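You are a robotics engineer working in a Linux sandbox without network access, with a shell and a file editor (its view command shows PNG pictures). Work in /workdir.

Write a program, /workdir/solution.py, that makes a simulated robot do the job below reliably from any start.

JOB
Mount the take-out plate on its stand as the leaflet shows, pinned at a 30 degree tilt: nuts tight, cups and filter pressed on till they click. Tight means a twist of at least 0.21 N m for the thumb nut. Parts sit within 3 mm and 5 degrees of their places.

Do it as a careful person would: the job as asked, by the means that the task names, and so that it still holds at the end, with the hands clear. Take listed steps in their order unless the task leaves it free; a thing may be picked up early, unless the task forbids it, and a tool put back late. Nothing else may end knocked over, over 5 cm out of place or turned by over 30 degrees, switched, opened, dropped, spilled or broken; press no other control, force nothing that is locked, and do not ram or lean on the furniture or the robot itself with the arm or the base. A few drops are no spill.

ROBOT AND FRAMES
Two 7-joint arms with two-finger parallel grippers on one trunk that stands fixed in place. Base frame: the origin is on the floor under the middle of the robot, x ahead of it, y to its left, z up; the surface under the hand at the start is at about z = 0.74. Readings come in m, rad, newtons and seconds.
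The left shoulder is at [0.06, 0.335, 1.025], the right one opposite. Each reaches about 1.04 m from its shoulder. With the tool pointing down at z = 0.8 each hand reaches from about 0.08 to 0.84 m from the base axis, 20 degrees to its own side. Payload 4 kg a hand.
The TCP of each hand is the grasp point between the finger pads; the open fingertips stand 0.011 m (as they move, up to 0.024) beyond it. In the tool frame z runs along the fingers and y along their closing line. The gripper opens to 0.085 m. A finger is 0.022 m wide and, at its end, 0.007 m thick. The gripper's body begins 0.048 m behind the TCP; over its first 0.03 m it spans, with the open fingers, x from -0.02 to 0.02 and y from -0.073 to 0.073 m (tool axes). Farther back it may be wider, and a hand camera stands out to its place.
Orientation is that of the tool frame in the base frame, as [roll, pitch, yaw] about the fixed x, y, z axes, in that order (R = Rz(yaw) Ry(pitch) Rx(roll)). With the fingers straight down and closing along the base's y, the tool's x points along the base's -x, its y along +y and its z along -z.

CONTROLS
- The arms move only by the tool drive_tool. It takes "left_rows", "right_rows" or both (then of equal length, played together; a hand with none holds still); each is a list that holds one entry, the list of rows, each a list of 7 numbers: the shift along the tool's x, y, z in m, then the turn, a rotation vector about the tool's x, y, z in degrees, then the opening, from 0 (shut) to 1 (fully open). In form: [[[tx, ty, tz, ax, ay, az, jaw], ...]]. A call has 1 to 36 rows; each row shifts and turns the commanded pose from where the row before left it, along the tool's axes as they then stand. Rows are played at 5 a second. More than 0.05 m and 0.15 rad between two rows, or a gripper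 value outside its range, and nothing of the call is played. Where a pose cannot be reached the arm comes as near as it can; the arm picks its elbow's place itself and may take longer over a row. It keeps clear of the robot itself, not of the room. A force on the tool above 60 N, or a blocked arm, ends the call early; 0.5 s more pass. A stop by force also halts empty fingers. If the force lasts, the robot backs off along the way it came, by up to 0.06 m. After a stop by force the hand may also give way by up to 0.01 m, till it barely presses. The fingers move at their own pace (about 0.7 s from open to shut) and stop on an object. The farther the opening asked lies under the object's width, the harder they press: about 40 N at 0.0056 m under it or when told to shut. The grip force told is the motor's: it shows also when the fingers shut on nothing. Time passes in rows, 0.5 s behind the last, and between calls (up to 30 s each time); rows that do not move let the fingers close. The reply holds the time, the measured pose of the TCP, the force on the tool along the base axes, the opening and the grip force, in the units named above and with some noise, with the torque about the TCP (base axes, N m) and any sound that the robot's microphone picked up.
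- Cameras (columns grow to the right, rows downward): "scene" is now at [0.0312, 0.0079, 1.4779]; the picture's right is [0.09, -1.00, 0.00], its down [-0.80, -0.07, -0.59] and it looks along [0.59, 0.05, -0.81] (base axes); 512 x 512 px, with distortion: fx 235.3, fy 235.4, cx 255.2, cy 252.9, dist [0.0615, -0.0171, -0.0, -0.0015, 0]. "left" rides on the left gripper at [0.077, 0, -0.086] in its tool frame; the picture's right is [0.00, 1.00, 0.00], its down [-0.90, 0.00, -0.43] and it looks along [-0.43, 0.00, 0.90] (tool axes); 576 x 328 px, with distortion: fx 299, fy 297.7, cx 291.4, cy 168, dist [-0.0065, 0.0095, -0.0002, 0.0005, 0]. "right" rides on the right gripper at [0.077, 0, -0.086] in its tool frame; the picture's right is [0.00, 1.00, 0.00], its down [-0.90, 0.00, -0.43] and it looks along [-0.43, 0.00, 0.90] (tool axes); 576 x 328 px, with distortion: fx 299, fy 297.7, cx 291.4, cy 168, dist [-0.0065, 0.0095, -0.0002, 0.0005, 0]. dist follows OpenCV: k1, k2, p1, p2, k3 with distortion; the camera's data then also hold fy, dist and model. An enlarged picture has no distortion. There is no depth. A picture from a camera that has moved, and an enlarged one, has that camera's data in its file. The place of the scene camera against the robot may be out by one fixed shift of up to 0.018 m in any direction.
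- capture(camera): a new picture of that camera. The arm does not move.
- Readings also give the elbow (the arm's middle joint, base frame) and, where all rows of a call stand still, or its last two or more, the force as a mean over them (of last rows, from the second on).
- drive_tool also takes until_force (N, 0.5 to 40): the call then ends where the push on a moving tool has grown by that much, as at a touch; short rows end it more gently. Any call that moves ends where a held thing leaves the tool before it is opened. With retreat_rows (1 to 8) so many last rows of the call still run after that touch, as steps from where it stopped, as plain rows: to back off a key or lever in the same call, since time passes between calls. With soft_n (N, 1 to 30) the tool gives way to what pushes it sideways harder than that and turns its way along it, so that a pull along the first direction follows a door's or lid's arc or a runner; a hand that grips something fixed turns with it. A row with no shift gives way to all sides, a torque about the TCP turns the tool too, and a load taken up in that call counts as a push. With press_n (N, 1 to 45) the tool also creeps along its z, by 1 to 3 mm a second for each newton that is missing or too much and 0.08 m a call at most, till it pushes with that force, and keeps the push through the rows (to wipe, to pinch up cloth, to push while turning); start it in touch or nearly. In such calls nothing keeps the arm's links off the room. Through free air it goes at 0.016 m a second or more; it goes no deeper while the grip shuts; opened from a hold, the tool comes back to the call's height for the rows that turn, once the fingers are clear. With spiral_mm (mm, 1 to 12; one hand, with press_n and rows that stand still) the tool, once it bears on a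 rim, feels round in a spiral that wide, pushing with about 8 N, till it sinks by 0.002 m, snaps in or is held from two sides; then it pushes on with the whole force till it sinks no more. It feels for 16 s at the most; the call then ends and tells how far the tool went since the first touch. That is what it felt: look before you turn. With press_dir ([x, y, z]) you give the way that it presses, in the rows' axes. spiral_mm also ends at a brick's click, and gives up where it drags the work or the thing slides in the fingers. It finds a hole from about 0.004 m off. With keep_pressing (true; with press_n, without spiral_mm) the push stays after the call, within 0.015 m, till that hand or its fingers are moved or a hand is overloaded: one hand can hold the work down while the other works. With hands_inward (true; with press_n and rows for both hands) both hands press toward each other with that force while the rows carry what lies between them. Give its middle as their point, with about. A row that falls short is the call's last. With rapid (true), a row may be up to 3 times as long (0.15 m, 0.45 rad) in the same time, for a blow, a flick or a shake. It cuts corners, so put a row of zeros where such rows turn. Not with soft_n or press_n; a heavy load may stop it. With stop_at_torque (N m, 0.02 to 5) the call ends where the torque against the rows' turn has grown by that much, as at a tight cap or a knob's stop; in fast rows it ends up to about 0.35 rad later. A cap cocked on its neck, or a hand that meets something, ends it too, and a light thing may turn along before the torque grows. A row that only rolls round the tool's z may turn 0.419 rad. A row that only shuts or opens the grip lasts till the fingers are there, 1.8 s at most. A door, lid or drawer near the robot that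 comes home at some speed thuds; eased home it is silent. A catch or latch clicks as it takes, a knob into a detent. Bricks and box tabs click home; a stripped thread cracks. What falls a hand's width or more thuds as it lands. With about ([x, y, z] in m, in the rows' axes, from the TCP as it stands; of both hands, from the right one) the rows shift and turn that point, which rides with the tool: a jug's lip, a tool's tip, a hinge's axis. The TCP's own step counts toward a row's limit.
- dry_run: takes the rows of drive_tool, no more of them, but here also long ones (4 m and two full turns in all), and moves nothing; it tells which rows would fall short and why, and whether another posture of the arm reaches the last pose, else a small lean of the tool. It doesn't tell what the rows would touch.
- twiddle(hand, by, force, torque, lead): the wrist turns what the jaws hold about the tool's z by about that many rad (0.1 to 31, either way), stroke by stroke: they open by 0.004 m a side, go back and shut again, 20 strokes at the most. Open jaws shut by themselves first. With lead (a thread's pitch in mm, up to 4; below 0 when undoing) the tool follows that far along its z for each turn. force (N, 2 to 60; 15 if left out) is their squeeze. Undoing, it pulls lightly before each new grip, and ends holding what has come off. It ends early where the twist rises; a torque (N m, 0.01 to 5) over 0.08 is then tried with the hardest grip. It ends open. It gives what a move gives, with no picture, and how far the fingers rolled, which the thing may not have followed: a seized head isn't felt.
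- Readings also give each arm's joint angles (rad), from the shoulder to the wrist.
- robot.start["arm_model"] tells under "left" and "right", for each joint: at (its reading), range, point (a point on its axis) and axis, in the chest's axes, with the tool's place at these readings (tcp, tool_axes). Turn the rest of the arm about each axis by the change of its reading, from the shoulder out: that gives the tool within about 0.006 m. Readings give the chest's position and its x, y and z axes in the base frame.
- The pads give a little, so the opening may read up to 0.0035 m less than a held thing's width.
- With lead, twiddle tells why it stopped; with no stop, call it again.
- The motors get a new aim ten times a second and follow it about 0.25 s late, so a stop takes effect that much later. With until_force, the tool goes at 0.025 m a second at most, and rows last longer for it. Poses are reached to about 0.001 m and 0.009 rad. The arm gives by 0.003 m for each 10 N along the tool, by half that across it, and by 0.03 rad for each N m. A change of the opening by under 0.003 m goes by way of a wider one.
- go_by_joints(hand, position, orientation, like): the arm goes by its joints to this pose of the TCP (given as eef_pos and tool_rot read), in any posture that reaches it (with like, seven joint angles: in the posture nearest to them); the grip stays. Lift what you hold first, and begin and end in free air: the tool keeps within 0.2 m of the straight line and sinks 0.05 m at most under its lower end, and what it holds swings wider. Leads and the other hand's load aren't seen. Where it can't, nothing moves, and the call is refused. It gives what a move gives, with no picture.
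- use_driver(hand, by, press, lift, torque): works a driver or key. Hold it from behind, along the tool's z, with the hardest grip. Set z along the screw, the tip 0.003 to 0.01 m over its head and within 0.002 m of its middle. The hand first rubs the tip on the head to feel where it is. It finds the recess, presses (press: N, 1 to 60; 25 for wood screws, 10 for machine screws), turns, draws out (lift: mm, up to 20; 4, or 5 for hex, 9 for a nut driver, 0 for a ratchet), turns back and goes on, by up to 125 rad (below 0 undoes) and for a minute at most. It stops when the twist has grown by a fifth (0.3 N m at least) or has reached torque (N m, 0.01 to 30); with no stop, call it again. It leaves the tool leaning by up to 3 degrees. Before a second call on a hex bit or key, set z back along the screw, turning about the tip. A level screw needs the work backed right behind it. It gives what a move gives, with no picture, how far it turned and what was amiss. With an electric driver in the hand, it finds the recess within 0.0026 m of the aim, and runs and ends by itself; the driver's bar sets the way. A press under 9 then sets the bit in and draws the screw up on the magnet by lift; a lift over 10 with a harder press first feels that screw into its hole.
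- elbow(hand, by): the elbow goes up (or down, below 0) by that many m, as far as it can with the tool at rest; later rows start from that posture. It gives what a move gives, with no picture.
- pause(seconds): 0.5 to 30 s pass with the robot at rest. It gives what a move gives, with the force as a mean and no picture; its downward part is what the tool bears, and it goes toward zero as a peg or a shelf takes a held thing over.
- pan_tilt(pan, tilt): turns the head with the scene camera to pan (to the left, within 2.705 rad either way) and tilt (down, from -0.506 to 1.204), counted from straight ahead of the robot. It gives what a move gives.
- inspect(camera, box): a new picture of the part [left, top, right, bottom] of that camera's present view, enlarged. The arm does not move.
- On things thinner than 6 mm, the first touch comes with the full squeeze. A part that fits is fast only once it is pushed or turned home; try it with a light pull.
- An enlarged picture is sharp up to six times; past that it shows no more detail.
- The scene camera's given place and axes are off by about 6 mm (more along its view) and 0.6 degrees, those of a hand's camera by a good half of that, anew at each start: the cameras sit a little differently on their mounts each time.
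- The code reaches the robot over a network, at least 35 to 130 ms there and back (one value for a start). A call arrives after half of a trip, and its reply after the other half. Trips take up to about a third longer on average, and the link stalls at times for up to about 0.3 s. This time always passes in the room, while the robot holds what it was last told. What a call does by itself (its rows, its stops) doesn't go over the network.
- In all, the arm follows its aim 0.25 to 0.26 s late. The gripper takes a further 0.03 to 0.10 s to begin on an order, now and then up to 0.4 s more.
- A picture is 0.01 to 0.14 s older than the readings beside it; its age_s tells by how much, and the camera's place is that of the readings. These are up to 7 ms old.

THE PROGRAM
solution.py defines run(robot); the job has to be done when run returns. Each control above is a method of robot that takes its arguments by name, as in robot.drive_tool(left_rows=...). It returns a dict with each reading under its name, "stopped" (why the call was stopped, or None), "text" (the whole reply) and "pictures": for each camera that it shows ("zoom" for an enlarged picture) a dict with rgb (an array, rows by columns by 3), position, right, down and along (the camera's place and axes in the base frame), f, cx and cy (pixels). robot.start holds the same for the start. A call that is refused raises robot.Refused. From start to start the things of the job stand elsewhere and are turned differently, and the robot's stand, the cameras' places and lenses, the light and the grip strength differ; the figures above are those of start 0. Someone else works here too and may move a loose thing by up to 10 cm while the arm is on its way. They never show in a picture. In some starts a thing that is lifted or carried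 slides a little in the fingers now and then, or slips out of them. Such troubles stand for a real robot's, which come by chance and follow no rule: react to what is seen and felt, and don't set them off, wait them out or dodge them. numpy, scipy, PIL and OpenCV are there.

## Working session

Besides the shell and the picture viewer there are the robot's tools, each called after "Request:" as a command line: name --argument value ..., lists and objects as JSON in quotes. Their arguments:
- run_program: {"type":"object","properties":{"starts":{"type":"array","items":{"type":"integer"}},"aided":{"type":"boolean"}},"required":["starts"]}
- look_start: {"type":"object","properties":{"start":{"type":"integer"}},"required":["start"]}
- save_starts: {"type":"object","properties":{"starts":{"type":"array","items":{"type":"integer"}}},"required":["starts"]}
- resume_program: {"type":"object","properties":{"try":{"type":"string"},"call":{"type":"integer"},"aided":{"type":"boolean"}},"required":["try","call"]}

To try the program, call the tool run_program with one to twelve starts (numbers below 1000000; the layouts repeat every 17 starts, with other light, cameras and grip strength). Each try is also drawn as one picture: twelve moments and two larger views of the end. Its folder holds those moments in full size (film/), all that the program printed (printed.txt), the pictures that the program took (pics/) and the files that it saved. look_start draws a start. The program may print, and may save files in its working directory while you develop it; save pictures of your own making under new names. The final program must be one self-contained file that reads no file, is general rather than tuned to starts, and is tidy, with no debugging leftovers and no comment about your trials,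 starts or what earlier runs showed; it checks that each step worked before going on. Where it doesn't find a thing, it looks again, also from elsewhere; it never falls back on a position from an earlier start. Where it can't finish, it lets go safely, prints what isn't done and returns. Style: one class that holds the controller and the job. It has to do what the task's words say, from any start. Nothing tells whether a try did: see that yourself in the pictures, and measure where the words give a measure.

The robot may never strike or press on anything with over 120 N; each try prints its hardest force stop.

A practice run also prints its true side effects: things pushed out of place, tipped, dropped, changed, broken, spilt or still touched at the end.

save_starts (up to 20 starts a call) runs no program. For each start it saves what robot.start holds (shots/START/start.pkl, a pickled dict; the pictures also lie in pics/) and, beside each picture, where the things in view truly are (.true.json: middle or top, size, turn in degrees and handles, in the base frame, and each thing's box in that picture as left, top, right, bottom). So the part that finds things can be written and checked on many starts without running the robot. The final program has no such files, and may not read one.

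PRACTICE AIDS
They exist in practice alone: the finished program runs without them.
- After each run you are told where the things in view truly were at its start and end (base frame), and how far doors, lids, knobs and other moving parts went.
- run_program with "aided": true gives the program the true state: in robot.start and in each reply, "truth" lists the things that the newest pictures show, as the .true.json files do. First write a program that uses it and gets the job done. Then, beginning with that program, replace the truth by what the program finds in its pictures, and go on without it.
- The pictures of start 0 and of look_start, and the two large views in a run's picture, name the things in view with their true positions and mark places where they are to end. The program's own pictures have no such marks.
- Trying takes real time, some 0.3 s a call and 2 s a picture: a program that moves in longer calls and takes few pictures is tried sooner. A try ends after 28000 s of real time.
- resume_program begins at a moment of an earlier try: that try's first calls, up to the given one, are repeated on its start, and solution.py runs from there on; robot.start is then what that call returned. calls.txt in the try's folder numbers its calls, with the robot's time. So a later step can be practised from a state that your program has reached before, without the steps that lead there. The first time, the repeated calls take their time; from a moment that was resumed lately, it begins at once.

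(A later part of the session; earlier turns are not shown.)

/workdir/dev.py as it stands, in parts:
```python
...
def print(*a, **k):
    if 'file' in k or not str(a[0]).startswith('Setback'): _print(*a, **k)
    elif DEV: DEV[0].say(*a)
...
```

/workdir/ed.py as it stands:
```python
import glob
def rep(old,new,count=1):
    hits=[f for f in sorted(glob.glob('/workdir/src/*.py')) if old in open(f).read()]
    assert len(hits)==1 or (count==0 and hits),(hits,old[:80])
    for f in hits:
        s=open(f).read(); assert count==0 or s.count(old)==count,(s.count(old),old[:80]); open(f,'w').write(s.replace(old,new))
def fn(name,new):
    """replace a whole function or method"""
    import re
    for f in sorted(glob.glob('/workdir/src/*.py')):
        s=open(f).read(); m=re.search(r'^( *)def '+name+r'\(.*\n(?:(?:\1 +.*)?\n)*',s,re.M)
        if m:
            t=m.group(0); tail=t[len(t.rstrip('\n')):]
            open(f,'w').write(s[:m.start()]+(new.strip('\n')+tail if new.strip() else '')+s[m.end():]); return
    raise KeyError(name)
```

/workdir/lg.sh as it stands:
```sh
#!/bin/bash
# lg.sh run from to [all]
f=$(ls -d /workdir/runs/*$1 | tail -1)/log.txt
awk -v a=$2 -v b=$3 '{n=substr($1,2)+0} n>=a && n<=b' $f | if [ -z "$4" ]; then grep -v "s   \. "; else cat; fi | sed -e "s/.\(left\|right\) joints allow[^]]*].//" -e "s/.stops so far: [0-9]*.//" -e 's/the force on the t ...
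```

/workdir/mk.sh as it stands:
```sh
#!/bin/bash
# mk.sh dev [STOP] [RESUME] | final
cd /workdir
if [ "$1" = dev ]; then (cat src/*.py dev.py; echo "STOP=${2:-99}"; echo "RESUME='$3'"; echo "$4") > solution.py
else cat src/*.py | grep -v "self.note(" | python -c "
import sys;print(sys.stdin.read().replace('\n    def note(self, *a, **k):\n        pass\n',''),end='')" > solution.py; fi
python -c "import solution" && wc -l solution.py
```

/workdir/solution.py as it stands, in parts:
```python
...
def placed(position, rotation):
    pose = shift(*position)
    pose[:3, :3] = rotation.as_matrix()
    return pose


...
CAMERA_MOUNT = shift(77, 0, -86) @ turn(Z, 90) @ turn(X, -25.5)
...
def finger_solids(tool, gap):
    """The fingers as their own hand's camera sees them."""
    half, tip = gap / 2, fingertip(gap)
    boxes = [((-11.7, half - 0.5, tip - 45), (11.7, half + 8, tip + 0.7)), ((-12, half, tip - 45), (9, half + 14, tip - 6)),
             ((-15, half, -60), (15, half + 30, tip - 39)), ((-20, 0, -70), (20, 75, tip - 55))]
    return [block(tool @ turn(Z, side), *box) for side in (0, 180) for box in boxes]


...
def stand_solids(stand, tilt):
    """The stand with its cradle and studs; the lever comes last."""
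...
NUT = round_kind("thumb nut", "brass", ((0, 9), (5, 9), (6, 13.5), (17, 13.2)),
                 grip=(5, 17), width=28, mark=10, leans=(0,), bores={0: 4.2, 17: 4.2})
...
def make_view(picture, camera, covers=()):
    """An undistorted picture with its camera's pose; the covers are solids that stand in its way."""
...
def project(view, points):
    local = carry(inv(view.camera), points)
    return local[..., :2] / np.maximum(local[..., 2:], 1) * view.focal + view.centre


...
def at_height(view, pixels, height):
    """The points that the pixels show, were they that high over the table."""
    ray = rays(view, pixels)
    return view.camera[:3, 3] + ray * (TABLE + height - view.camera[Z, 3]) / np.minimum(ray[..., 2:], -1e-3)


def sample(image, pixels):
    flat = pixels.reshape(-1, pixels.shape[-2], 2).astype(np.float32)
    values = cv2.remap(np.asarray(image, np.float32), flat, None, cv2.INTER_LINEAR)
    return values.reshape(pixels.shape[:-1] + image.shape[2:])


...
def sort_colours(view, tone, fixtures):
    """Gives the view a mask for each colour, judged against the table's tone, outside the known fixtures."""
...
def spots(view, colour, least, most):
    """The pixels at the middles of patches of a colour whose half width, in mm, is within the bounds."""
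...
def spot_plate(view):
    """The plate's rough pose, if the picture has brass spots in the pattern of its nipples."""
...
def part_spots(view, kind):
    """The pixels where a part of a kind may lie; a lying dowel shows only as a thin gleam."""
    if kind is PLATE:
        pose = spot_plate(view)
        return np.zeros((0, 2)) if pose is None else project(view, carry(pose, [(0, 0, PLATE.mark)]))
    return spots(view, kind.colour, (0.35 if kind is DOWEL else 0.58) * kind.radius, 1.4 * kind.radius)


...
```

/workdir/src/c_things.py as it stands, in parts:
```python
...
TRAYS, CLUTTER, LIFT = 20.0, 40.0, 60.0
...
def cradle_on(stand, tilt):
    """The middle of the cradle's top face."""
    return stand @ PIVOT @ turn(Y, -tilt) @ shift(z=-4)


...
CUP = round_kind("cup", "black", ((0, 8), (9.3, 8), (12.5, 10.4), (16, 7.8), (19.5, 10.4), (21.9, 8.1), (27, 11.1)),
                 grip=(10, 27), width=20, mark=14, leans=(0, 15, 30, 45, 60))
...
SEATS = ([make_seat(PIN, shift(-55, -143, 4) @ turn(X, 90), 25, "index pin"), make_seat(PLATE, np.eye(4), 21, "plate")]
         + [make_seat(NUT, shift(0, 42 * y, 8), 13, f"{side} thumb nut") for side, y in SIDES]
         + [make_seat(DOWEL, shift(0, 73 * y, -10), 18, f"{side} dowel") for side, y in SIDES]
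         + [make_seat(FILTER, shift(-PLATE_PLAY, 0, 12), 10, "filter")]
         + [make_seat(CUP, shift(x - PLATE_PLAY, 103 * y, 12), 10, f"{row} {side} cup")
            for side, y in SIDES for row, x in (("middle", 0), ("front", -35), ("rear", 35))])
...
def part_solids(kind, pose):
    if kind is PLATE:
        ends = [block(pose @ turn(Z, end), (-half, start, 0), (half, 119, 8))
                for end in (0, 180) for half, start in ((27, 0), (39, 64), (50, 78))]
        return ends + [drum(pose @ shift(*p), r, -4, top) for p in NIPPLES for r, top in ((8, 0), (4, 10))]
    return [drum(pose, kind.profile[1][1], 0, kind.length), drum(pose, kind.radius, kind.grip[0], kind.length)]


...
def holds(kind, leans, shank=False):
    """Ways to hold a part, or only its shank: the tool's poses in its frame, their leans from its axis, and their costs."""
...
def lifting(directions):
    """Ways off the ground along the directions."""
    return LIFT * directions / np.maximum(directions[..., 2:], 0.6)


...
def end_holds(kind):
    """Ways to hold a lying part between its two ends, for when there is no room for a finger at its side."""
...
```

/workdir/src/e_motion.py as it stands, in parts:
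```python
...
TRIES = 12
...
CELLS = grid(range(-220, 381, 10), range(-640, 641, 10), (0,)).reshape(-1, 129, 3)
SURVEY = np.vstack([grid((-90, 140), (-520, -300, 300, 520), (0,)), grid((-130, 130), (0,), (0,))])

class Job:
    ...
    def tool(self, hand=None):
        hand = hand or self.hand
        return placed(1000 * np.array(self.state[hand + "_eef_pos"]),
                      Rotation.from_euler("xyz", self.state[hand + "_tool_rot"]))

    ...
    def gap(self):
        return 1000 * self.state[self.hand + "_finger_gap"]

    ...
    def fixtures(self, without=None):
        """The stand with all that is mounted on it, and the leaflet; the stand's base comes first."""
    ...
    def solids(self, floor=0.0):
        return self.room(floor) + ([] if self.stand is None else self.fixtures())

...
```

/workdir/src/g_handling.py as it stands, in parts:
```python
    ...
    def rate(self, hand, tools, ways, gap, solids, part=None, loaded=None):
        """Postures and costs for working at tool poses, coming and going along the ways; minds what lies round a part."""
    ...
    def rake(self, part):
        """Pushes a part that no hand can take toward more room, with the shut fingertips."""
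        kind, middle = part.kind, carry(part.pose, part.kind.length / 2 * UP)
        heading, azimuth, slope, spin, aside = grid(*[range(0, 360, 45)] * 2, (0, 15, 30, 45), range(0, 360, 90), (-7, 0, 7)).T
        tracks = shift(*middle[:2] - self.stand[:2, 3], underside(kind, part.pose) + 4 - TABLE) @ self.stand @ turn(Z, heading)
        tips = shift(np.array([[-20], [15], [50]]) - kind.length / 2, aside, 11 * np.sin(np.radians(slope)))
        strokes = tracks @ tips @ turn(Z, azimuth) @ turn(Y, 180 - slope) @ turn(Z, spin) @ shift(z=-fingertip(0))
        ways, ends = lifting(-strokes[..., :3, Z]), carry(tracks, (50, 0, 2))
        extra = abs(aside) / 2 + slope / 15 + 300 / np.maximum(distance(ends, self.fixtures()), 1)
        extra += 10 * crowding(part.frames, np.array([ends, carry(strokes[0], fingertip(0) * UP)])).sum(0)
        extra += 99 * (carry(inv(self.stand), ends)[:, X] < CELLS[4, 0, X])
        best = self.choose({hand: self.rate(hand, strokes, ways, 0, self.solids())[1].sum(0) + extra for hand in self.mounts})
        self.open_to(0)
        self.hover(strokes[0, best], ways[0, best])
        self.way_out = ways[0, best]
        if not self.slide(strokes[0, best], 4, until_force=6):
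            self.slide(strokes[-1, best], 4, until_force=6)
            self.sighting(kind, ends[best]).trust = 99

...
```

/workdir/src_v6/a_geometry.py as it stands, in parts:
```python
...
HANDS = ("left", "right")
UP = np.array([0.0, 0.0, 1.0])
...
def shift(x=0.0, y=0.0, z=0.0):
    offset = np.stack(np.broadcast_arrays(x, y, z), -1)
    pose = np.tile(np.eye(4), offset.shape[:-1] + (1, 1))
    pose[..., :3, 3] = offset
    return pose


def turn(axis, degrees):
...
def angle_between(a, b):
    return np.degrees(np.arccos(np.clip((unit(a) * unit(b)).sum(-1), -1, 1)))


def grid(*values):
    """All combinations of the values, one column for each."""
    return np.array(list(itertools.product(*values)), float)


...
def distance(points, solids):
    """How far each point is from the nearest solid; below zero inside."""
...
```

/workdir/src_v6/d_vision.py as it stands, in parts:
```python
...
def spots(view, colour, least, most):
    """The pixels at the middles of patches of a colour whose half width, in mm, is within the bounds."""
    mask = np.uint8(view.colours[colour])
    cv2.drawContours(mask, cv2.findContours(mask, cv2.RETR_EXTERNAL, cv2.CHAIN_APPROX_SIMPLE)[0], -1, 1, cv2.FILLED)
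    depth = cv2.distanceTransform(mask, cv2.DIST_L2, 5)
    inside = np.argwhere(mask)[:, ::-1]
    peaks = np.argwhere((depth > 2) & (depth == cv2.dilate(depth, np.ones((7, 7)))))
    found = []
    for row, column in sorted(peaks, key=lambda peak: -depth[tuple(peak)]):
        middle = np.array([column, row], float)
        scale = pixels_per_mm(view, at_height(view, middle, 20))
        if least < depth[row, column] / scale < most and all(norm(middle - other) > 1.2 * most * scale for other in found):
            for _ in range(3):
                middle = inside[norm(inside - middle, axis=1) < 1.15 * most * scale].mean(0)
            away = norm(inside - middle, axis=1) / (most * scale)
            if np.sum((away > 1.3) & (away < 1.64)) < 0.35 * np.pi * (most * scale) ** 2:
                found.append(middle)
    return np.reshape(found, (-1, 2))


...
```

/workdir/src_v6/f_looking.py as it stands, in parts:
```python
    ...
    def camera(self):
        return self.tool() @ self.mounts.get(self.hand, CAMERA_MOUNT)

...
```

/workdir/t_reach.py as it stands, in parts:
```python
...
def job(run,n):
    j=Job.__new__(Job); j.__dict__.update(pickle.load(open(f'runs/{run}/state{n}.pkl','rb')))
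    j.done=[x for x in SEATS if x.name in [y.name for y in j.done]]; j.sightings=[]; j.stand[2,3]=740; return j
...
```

```bash
cd /workdir && ls runs/037_start308/pics/*.png | sed 's/.*\///; s/.png//' | tr '\n' ' ' | cut -c1-900; echo; ls runs/037_start304/pics/*.png | wc -l; python - <<'EOF'
for st,a,b in ((308,68,112),(302,100,150),(305,392,425)):
    L=[l.split() for l in open(f'runs/037_start{st}/calls.txt')]
    L=[l for l in L if l and l[0].isdigit()]
    print(st,' '.join(l[0]+l[3][0]+('(%s)'%l[1] if st==305 else '') for l in L[a:b]))
EOF
```

```text
000_left 000_right 000_scene 006_scene 008_right 011_right 014_right 016_right 022_left 025_left 027_left 030_left 048_right 051_right 054_right 056_right 057_zoom 060_right 061_zoom 065_zoom 072_zoom 078_zoom 090_right 092_right 094_right 097_right 099_right 101_right 104_right 106_right 108_right 110_right 113_right 115_right 117_right 120_right 122_right 124_right 127_right 129_right 131_right 133_right 136_right 138_right 141_right 144_right 151_right 156_right 161_right 162_zoom 164_right 165_zoom 168_zoom 175_zoom 217_zoom 222_right 223_zoom 225_right 226_zoom 229_zoom 238_zoom 272_zoom 275_right 276_zoom 278_right 279_zoom 282_zoom 289_zoom 296_zoom 306_right 307_zoom 309_right 310_zoom 313_zoom 320_zoom 325_zoom 334_right 335_zoom 337_right 338_zoom 342_zoom 348_zoom 353_zoom 357_right 358_zoom 360_right 361_zoom 364_zoom 370_zoom 377_zoom 381_right 382_zoom 384_right 385_zoom 38

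157
308 69g 70d 71c 72g 73c 74g 75c 76g 77c 78g 79c 80g 81c 82g 83c 84g 85c 86g 87c 88g 89c 90g 91c 92g 93c 94g 95c 96g 97c 98g 99c 100g 101c 102g 103c 104g 105c 106g 107c 108g 109c 110g 111c 112g
302 101g 102c 103g 104c 105g 106c 107g 108c 109g 110c 111g 112c 113g 114c 115g 116c 117g 118c 119g 120c 121g 122c 123g 124c 125g 126c 127g 128c 129g 130c 131g 132c 133g 134c 135g 136c 137g 138c 139g 140c 141i 142g 143c 144i 145d 146g 147i 148d 149d 150d
305 393i(1166.0) 394g(1168.4) 395g(1170.7) 396d(1172.1) 397c(1172.2) 398i(1172.2) 399g(1179.8) 400c(1179.8) 401i(1180.0) 402d(1184.2) 403g(1186.3) 404i(1186.3) 405d(1187.5) 406d(1189.9) 407d(1190.8) 408d(1192.6) 409d(1201.1) 410d(1203.6) 411i(1203.7) 412d(1205.9) 413d(1208.7) 414d(1210.8) 415d(1212.2) 416d(1213.5) 417i(1213.6) 418g(1216.4) 419g(1219.1) 420d(1220.5) 421c(1220.5) 422i(1220.6) 423g(1227.3) 424c(1227.4) 425i(1227.5)
```

```bash
cd /workdir && python - <<'EOF'
import cv2,numpy as np,glob
fs=sorted(glob.glob('runs/037_start308/pics/*_right.png'))
fs=[f for f in fs if 90<=int(f.split('/')[-1][:3])<=161]
fs=fs[:10]+fs[10:-1:3][:5]+fs[-1:]
ims=[cv2.putText(cv2.resize(cv2.imread(f),(320,182),interpolation=cv2.INTER_AREA),f.split('/')[-1][:3],(4,16),0,.6,(0,255,255),2) for f in fs]
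cv2.imwrite('v/a.png',np.vstack([np.hstack(ims[k:k+4]) for k in range(0,16,4)]))
EOF
```

```text
(no output)
```

View /workdir/v/a.png

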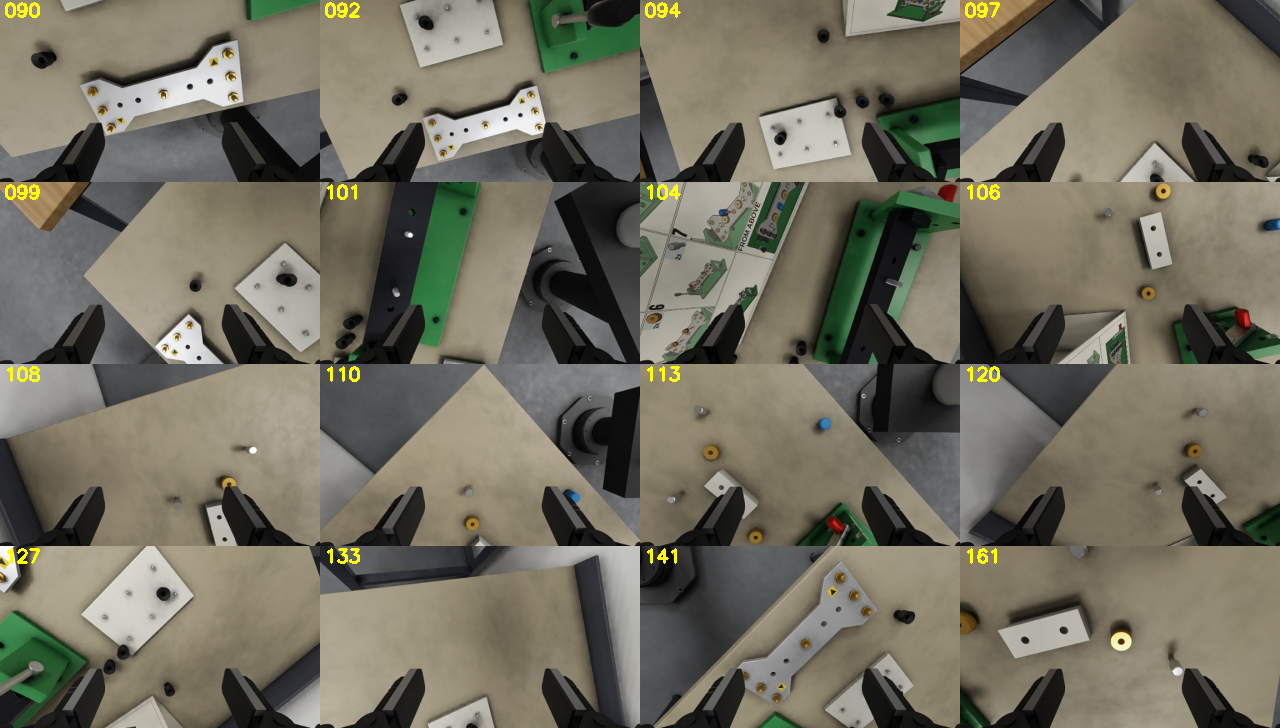

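```bash
cd /workdir && cat > t_pic.py <<'EOF'
import json,pickle,glob,sys
from solution import *
def load(run,state,n):
    f=glob.glob(f'runs/{run}/pics/{n:03d}_*.png')[0]; j=json.load(open(f[:-3]+'json')); j['rgb']=cv2.imread(f)[...,::-1]
    hand=f.split('_')[-1][:-4]
    cam=placed(1000*np.array(j['position']),Rotation.from_matrix(np.transpose([j[a] for a in ('right','down','along')])))
    v=make_view(j,cam,finger_solids(cam@inv(CAMERA_MOUNT),85))
    sort_colours(v,state['tones'].get(hand,state['tones']['right']),stand_solids(state['stand'],30)[1:]); v.bgr=cv2.imread(f)
    return v
if __name__=='__main__':
    st=pickle.load(open('runs/038_start308/state7.pkl','rb')); out=[]
    for n in (90,92):
        v=load('037_start308',st,n); print(n,len(spots(v,'brass',4,11)),spot_plate(v) is not None)
        im=v.bgr.copy(); im[v.colours['brass']]=(0,0,255); out.append(im)
    st=pickle.load(open('runs/038_start302/state7.pkl','rb'))
    ns=[int(f.split('/')[-1][:3]) for f in sorted(glob.glob('runs/037_start302/pics/*t.png'))]; k=0
    for n in [n for n in ns if 112<n<185]:
        v=load('037_start302',st,n); s=part_spots(v,NUT)
        vis=[bool(sample(v.clear,project(v,np.array([p])))[0]>.9) for p in ((204,-551,755),(71,-674,755))]
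        if any(vis):
            print(n,vis,np.round(at_height(v,s,14))[:,:2].tolist())
            if k<2: im=v.bgr.copy(); im[cv2.morphologyEx(np.uint8(v.colours['brass']),cv2.MORPH_GRADIENT,np.ones((2,2)))>0]=(0,0,255); out.append(im); k+=1
    cv2.imwrite('v/a.png',np.vstack([np.hstack(out[:2]),np.hstack(out[2:4])]))
EOF
python t_pic.py;  ls runs/037_start302/pics/*.png | sed 's/.*\///; s/.png//' | sed -n 24,62p | tr '\n' ' '
```

```text
90 7 False
92 8 True
120 [True, False] []
123 [False, True] []
125 [False, True] [[73.0, -678.0]]
131 [True, True] [[72.0, -678.0], [206.0, -555.0]]
134 [True, False] [[209.0, -552.0], [702.0, -400.0], [428.0, -534.0]]
160 [True, True] [[203.0, -548.0], [466.0, -514.0], [69.0, -669.0], [-170.0, -795.0]]
162 [False, True] [[76.0, -670.0]]
166 [True, True] [[209.0, -548.0], [76.0, -671.0]]
168 [True, False] [[205.0, -550.0]]
172 [True, False] [[200.0, -556.0]]
083_zoom 096_right 098_right 102_right 109_right 116_right 120_right 123_right 125_right 127_right 129_right 131_right 134_right 136_right 138_right 140_right 142_right 144_right 147_right 149_right 151_right 153_right 155_right 158_right 160_right 162_right 164_right 166_right 168_right 169_zoom 172_right 173_zoom 176_zoom 183_zoom 190_right 191_zoom 194_right 195_zoom 198_zoom 
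```

View /workdir/v/a.png

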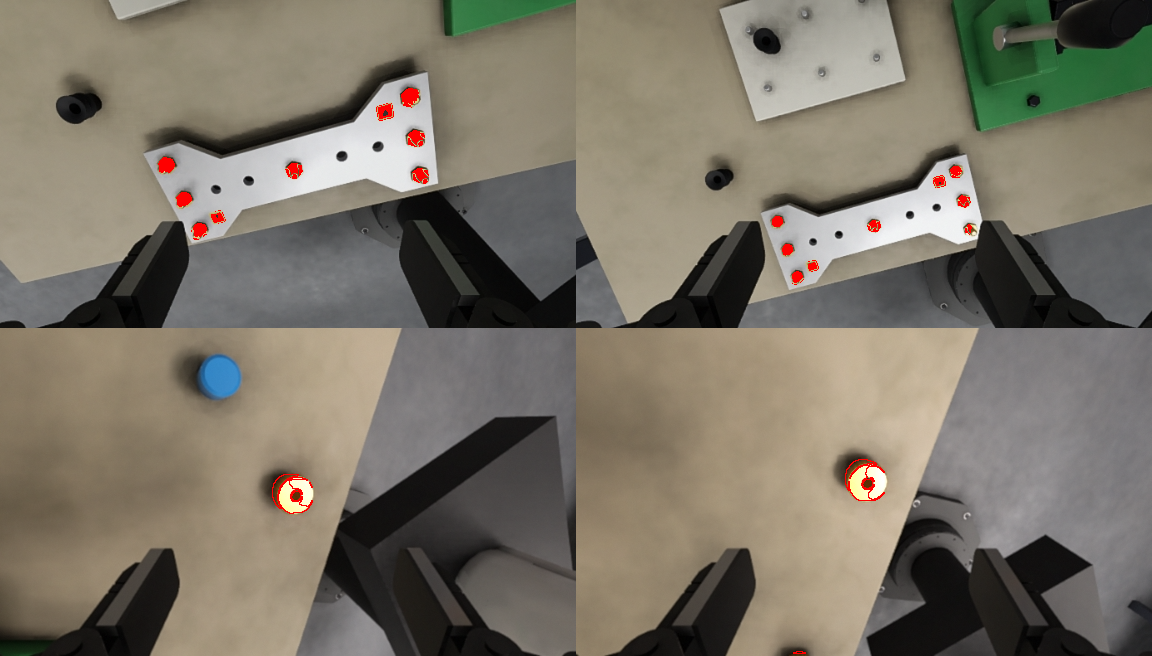

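```bash
cd /workdir && cat > p12.py <<'EOF'
from ed import *
rep('''    cv2.drawContours(mask, cv2.findContours(mask, cv2.RETR_EXTERNAL, cv2.CHAIN_APPROX_SIMPLE)[0], -1, 1, cv2.FILLED)
''','''    for outline in cv2.findContours(mask, cv2.RETR_EXTERNAL, cv2.CHAIN_APPROX_SIMPLE)[0]:
        cv2.fillPoly(mask, [cv2.convexHull(outline) if colour == "brass" else outline], 1)  # Glints notch the brass.
''')
EOF
python p12.py; ./mk.sh dev; python t_pic.py; python - <<'EOF'
for st,a,b in ((305,424,470),):
    L=[l.split() for l in open(f'/workdir/runs/037_start{st}/calls.txt')]
    L=[l for l in L if l and l[0].isdigit()]
    print(st,' '.join(l[0]+l[3][0]+('(%s)'%l[1][-5:] if int(l[0])<440 else '') for l in L[a:b]))
EOF
grep -h "STEP.*rear right cup" runs/033_start203/log.txt
```

```text
1805 solution.py
90 9 True
92 8 True
120 [True, False] [[208.0, -555.0]]
123 [False, True] [[74.0, -678.0]]
125 [False, True] [[73.0, -678.0]]
131 [True, True] [[72.0, -678.0], [206.0, -555.0]]
134 [True, False] [[209.0, -552.0], [703.0, -400.0], [428.0, -534.0]]
160 [True, True] [[203.0, -548.0], [466.0, -514.0], [70.0, -669.0], [-170.0, -796.0]]
162 [False, True] [[76.0, -670.0]]
166 [True, True] [[209.0, -548.0], [76.0, -671.0]]
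168 [True, False] [[205.0, -550.0]]
172 [True, False] [[200.0, -556.0]]
305 425i(227.5) 426g(243.0) 427g(244.3) 428c(244.4) 429g(246.2) 430c(246.2) 431g(248.7) 432c(248.8) 433g(251.0) 434c(251.1) 435g(253.6) 436c(253.6) 437g(258.7) 438c(258.8) 439g(261.2) 440c 441g 442c 443g 444c 445g 446c 447g 448c 449g 450c 451g 452g 453g 454c 455g 456g 457c 458i 459g 460c 461i 462g 463c 464g 465c 466g 467c 468g 469c 470g
#397 1223s STEP 20 mount ['rear right cup'] real 910 cpu 55
#442 1301s STEP 33 mount ['rear right cup'] real 985 cpu 63
```

```bash
cd /workdir && cat > r305.sh <<'EOF'
./mk.sh dev 20 /workdir/runs/038_start305/state9.pkl "HAND='left'; EXTRA=11; TRIES=${1:-3}
def FIX(s):
    s.hand=max(HANDS,key=lambda h:s.tool(h)[0,3]); s.aim,s.opening=s.tool(),s.gap(); s.done=SEATS[:-1]; s.sightings=[]"
EOF
bash r305.sh 2
```

```text
1807 solution.py
```

Request:
resume_program --try "037_start305" --call 417 --aided true

```text
start 305: the program ran to its end; ended at 1301 s after 50 calls; force stops 0; side effects: none; picture: runs/039_start305/film.png
truly, at the start (base frame, m): take-out plate middle [0.457, 0.283, 0.763], turned -92.0 degrees; locating dowel middle [0.576, -0.3, 0.757], turned -2.0 degrees; locating dowel middle [0.646, -0.255, 0.757], turned -153.0 degrees; index pin middle [0.53, -0.211, 0.75], turned 151.0 degrees; bellows cup middle [0.694, 0.445, 0.753], turned -61.0 degrees; bellows cup middle [0.881, 0.382, 0.753], turned -119.0 degrees; bellows cup middle [0.586, 0.269, 0.763], turned -77.0 degrees; bellows cup middle [0.588, 0.342, 0.763], turned 18.0 degrees; bellows cup middle [0.599, 0.21, 0.763], turned -77.0 degrees; bellows cup middle [0.707, 0.223, 0.75], turned 111.0 degrees; thumb nut middle [0.568, -0.373, 0.748], turned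 -180.0 degrees; thumb nut middle [0.6, -0.424, 0.748], turned -117.0 degrees; vacuum filter middle [0.487, -0.417, 0.754], turned 49.0 degrees; tilt cradle middle [0.6, 0.002, 0.833], turned to -0.0 degrees (shut 0.0, open 60.0); dowel holder middle [0.66, -0.35, 0.752], turned -90.0 degrees; plate rest middle [0.457, 0.283, 0.746], turned -92.0 degrees
truly, at the end (base frame, m): take-out plate middle [0.596, -0.001, 0.841], turned -90.0 degrees; index pin middle [0.552, -0.17, 0.807], turned 7.0 degrees; bellows cup middle [0.589, -0.104, 0.853], turned -94.0 degrees; bellows cup middle [0.558, -0.104, 0.836], turned 66.0 degrees; bellows cup middle [0.558, 0.102, 0.836], turned 175.0 degrees; bellows cup middle [0.619, 0.102, 0.871], turned 0.0 degrees; bellows cup middle [0.589, 0.102, 0.853], turned -164.0 degrees; bellows cup middle [0.586, 0.094, 0.764], turned -35.0 degrees; thumb nut middle [0.594, 0.042, 0.846], turned -114.0 degrees; thumb nut middle [0.594, -0.042, 0.846], turned -77.0 degrees; vacuum filter middle [0.588, -0.001, 0.854], turned 134.0 degrees
truly, parts that move: tilt cradle turns from 0 (shut) to 60 (open) degrees: -0 at the start, -0 to 30.2 on the way, 30.1 at the end
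The job is not done: no loose cup is to be seen. Parts not fitted: rear right cup.
```

```bash
cd /workdir && ./lg.sh 039_start305 0 2000 | cut -c1-170; cat rec.py | head -30
```

```text
#132 1214s STEP 20 mount ['rear right cup'] real 0 cpu 1
#155 1251s Setback: no loose cup is to be seen.
#180 1296s Setback: no loose cup is to be seen.
#180 1296s STEP 21 park [] real 64 cpu 8
#182 1301s FINAL 30.1 pin 0.8/93 pla 1.1/30 nut 0.3/30 nut 0.3/30 unseen unseen fil 1.2/30 cup 1.1/30 cup 1.1/30 cup 1.0/30 cup 1.1/29 cup 1.1/28 cup 35.0/29
#182 1301s END real 68 cpu 8
from lab import *
KN={k.name:k for k in KINDS}
def recs(run):
    f=open(sorted(glob.glob(f'runs/*{run}/rec.pkl'))[-1],'rb')
    while True:
        try: yield pickle.load(f)
        except Exception: return
def rv(raw,fix=None):
    p=dict(raw['pic']); p['rgb']=cv2.imdecode(p['png'],1); v=make_view(p,raw['camera'],finger_solids(raw['tool'],raw['gap'])); v.raw=raw
    if raw['tone'] is not None: sort_colours(v,raw['tone'],fix[1:] if fix else [])
    return v
if __name__=='__main__':
    # rec.py run tag kind [n from] [n to]
    ims=[]; a=sys.argv; lo=int(a[4]) if len(a)>4 else 0; hi=int(a[5]) if len(a)>5 else 1e9
    for run in a[1].split(','):
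      for r in recs(run):
        if r['tag'] in a[2].split(',') and (a[3]=='all' or r['kind'].split()[-1] in a[3].split(',')) and lo<=r['views'][-1]['n']<=hi:
            for raw in r['views']:
                k=KN[r['kind']]; im=draw(rv(raw),k,r['pose'],140 if k is PLATE else 32,200); cv2.putText(im,f"{raw['n']} {r['tag']} {r['score']:.2f}",(3,12),0,0.4,(0,255,0),1); ims.append(im)
    mont(ims[:24],'v/a.png',6)
```

```bash
cd /workdir && ./mk.sh dev >/dev/null; cat > t_under.py <<'EOF'
from t_pic import *
st=pickle.load(open('runs/038_start305/state9.pkl','rb')); P=np.array([586,94,764.]); out=[]
fix=stand_solids(st['stand'],30)+[x for s in SEATS[:-1] for x in part_solids(s.kind,cradle_on(st['stand'],30)@s.pose)]
fs=sorted(glob.glob('runs/037_start305/pics/*t.png'),key=lambda f:int(f.split('/')[-1].split('_')[0]))
for f in fs:
    n=int(f.split('/')[-1].split('_')[0])
    if n<440: continue
    v=load('037_start305',st,n); sort_colours(v,st['tones'][f.split('_')[-1][:-4]],fix[1:])
    px=project(v,P)
    if sample(v.free,px[None])[0]>.9:
        s=part_spots(v,CUP); ok=len(s) and norm(s-px,axis=1).min()<10
        print((n,int(angle_between(v.camera[:3,3]-P,UP)),int(norm(v.camera[:3,3]-P)),int(ok)),end=' ')
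        if norm(v.camera[:3,3]-P)<260:
            im=v.bgr.copy(); im[cv2.morphologyEx(np.uint8(v.colours['black']),cv2.MORPH_GRADIENT,np.ones((2,2)))>0]=(0,0,255)
            out.append(cv2.putText(cv2.resize(cv2.getRectSubPix(im,(120,120),tuple(map(float,px))),(200,200)),str(n),(3,14),0,.5,(0,255,255)))
out=(out+[out[0]*0]*12)[:12]
cv2.imwrite('v/a.png',np.vstack([np.hstack(out[:6]),np.hstack(out[6:])]))
EOF
python t_under.py; echo; sed -n 1,40p t_reach.py | cut -c1-220
```

```text
(570, 46, 290, 0) (575, 63, 204, 1) (578, 61, 195, 1) (631, 61, 195, 1) (634, 62, 197, 1) (641, 54, 436, 0) (692, 61, 195, 1) (696, 36, 197, 0) (727, 46, 291, 1) (729, 64, 461, 1) (759, 62, 195, 1) (762, 61, 196, 1) (774, 71, 516, 1) (808, 43, 405, 0) (811, 62, 202, 1) (814, 61, 195, 1) (859, 46, 289, 0) (886, 62, 202, 1) (889, 61, 196, 1) (922, 32, 382, 0) (974, 62, 202, 1) (983, 36, 196, 0) (988, 61, 194, 1) (993, 36, 196, 0) (1016, 42, 396, 0) (1055, 62, 202, 1) (1059, 36, 197, 0) (1127, 62, 201, 1) (1131, 36, 197, 0) 
import glob,pickle,time,sys
exec(''.join(open(f).read() for f in sorted(glob.glob('src/*.py'))))
np.set_printoptions(precision=1,suppress=True,linewidth=170)
def job(run,n):
    j=Job.__new__(Job); j.__dict__.update(pickle.load(open(f'runs/{run}/state{n}.pkl','rb')))
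    j.done=[x for x in SEATS if x.name in [y.name for y in j.done]]; j.sightings=[]; j.stand[2,3]=740; return j
def recs(run):
    f=open(f'runs/{run}/rec.pkl','rb')
    while True:
        try: yield pickle.load(f)
        except EOFError: return
if __name__=='__main__':
    j=job('018_start51',18)
    r=[r for r in recs('018_start51') if r['tag']=='examine' and r['views'][-1]['n']==657][0]
    P=r['pose']; print(inv(j.stand)@P, carry(inv(j.stand),j.leaflet[:3,3]))
    for grips in (holds(CUP,range(0,166,15)),end_holds(CUP)):
        tools=(P@turn(Z,[0,180])@grips.poses[:,None]).reshape(-1,4,4)
        balls=hand_balls(grips.width+10)*(1,1,1,1.1); S=j.solids()
        k=(clearance(tools,balls,S[:1]).min(-1)>1.2)&(angle_between(tools[:,:3,2],-UP)<65)
        tools=tools[k]; ways=lifting(-tools[:,:3,2]); 
        path = shift(*np.moveaxis(np.multiply.outer([0, 0.3, 1], ways), -1, 0)) @ tools
        c=clearance(path,balls,S); e=j.effort('left',tools)[1]; e0=postures(j.arms['left'],tools,j.angles('left'),0)[1]
        for i in np.argsort(-c.min((0,2)))[:40:3]:
            T=inv(j.stand)@tools[i]; print(T[:3,2],T[:3,0],c[:,i].min(-1),balls[c[:,i].min(0).argmin()],e[i].round(1),e0[i].round(1))
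        print()
```

View /workdir/v/a.png

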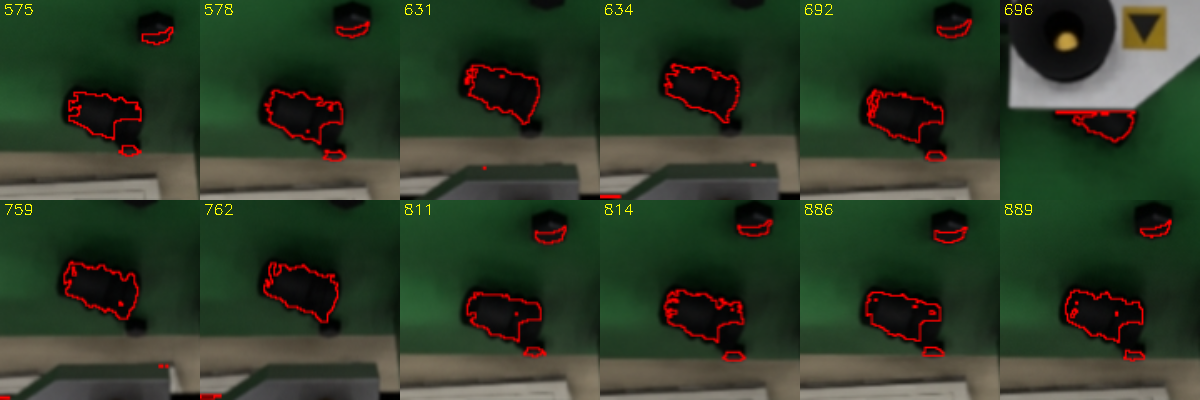

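```bash
cd /workdir && cat > t_under2.py <<'EOF'
exec(open('t_reach.py').read().split("if __name__")[0])
crowding=lambda views,points: np.zeros(points.shape[:-1])
j=job(sys.argv[1],20); j.done=SEATS[:-1]; j.use=lambda h: setattr(j,'hand',h); j.open_to=lambda g:None; j.hover=lambda *a:None; j.note=lambda *a,**k:None
moves=[]; j.slide=lambda p,*a,**k: moves.append(p)
for x in (-50,-30,-14,5,25,45):
    row=[]
    for y in (-120,-80,0,60,94,125):
        n=''
        for az in (0,45,90,135):
            pose=j.stand@shift(x,y,22)@turn(Z,az)@turn(Y,90)@shift(z=-13.5)
            part=SimpleNamespace(kind=CUP,pose=pose,frames=[],sighting=SimpleNamespace(point=pose[:3,3])); best=np.inf
            for g in (holds(CUP,range(0,166,15)),end_holds(CUP)):
                tools=pose@turn(Z,[0,180])@g.poses[:,None]
                for h in HANDS: best=min(best,j.rate(h,tools,lifting(-tools[...,:3,Z]),g.width+10,j.solids(),part)[1].min())
                if best<np.inf: break
            n+='g' if best<np.inf else '.'
        try:
            j.rake(part); d=(inv(j.stand)@moves[-1]-inv(j.stand)@moves[-2])[:2,3]; n+=f' {d[0]:3.0f},{d[1]:3.0f}/{angle_between(moves[-1][:3,Z],-UP):2.0f}'
        except RuntimeError: n+='     --    '
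        j.sightings=[]; row.append(n)
    print(f'{x:3}',' | '.join(row),flush=True)
EOF
time python t_under2.py 033_start203
```

```text
-50 ...g     --     | gggg -49,-49/45 | g.gg -70,  0/30 | gggg -49, 49/30 | gggg -49, 49/45 | ggg.  -0, 70/30
-30 ...g     --     | gggg     --     | g.g.   0,-70/30 | gggg  -0,-70/45 | gggg     --     | ....     --    
-14 ....     --     | ....     --     | g.g.   0, 70/45 | g...     --     | g...     --     | ....     --    
  5 ....     --     | ....     --     | g.g.     --     | ....     --     | ....     --     | ....     --    
 25 ....     --     | ....     --     | ....     --     | ....     --     | ....     --     | ....     --    
 45 ....     --     | ....     --     | ....     --     | ....     --     | ....     --     | g...     --    
real	2m2.048s
user	3m39.244s
sys	0m4.722s
```

```bash
cd /workdir && cat > p13.py <<'EOF'
from ed import *
rep('''(0, 15, 30, 45), range(0, 360, 90), (-7, 0, 7)).T''','''range(0, 61, 15), range(0, 360, 90), (-7, 0, 7)).T''')
rep('''        extra = abs(aside) / 2 + slope / 15 + 300 / np.maximum(distance(ends, self.fixtures()), 1)
''','''        room = np.maximum(distance(np.array([ends, ends + CLUTTER * UP]), self.fixtures()), 1)
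        extra = abs(aside) / 2 + slope / 15 + (300 / room).sum(0)
''')
rep('''grid((-130, 130), (0,), (0,))''','''grid((-130, 0, 130), (0,), (TRAYS,))''')
EOF
python p13.py; time python t_under2.py 033_start203
```

```text
-50 ...g     --     | gggg -70,  0/60 | g.gg -70,  0/30 | gggg -49, 49/30 | gggg -49, 49/45 | ggg. -49, 49/45
-30 ...g     --     | gggg   0, 70/60 | g.g. -49,-49/45 | gggg -49, 49/45 | gggg   0,-70/60 | ....     --    
-14 ....     --     | ....     --     | g.g. -49,-49/60 | g...  49,-49/60 | g...     --     | ....     --    
  5 ....     --     | ....     --     | g.g.  -0, 70/60 | ....     --     | ....     --     | ....     --    
 25 ....     --     | ....     --     | ....     --     | ....     --     | ....     --     | ....     --    
 45 ....     --     | ....     --     | ....     --     | ....     --     | ....     --     | g...     --    
real	2m6.242s
user	3m43.756s
sys	0m4.906s
```

```bash
cd /workdir && sed -e "s|^exec(open('t_reach.py').read().split(\"if __name__\")\[0\])|exec(open('t_reach.py').read().split('if __name__')[0].replace(\"'src/*.py'))))\",\"'src/*.py'))).replace('range(0, 61, 15), range(0, 360, 90)','range(0, 73, 18), range(0, 360, 90)').replace('STEEPEST = 65.0','STEEPEST = 76.0').replace('range(-60, 61, 15), (-90','range(-72, 73, 12), (-90').replace('*[range(0, 360, 45)] * 2','range(0,360,45),range(0,360,15)'))\"))|" t_under2.py > t_under3.py; head -1 t_under3.py | cut -c1-100; time python t_under3.py 033_start203
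```

```text
exec(open('t_reach.py').read().split('if __name__')[0].replace("'src/*.py'))))","'src/*.py'))).repla
-50 ...g -70,  0/72 | gggg -70,  0/54 | gggg -70,  0/36 | gggg -70,  0/54 | gggg -70,  0/54 | ggg. -49, 49/54
-30 ...g     --     | gggg   0, 70/54 | g.g. -49, 49/54 | gggg -49, 49/54 | gggg -49, 49/54 | ...g -49, 49/72
-14 ....     --     | .g.. -49, 49/72 | g.g. -49, 49/54 | g.gg -49,-49/72 | g.gg  49,-49/72 | ....  49,-49/72
  5 ....     --     | .... -49,-49/72 | g.g.   0, 70/54 | ..g.  49,-49/72 | ....     --     | ....     --    
 25 ....     --     | ....     --     | ....   0,-70/72 | ....   0,-70/72 | ....     --     | ....     --    
 45 ....   0, 70/54 | ....     --     | ....     --     | ....     --     | ....     --     | g...     --    
real	6m22.918s
user	9m25.388s
sys	0m51.232s
```

```bash
cd /workdir && ./mk.sh dev
```

```text
1806 solution.py
```

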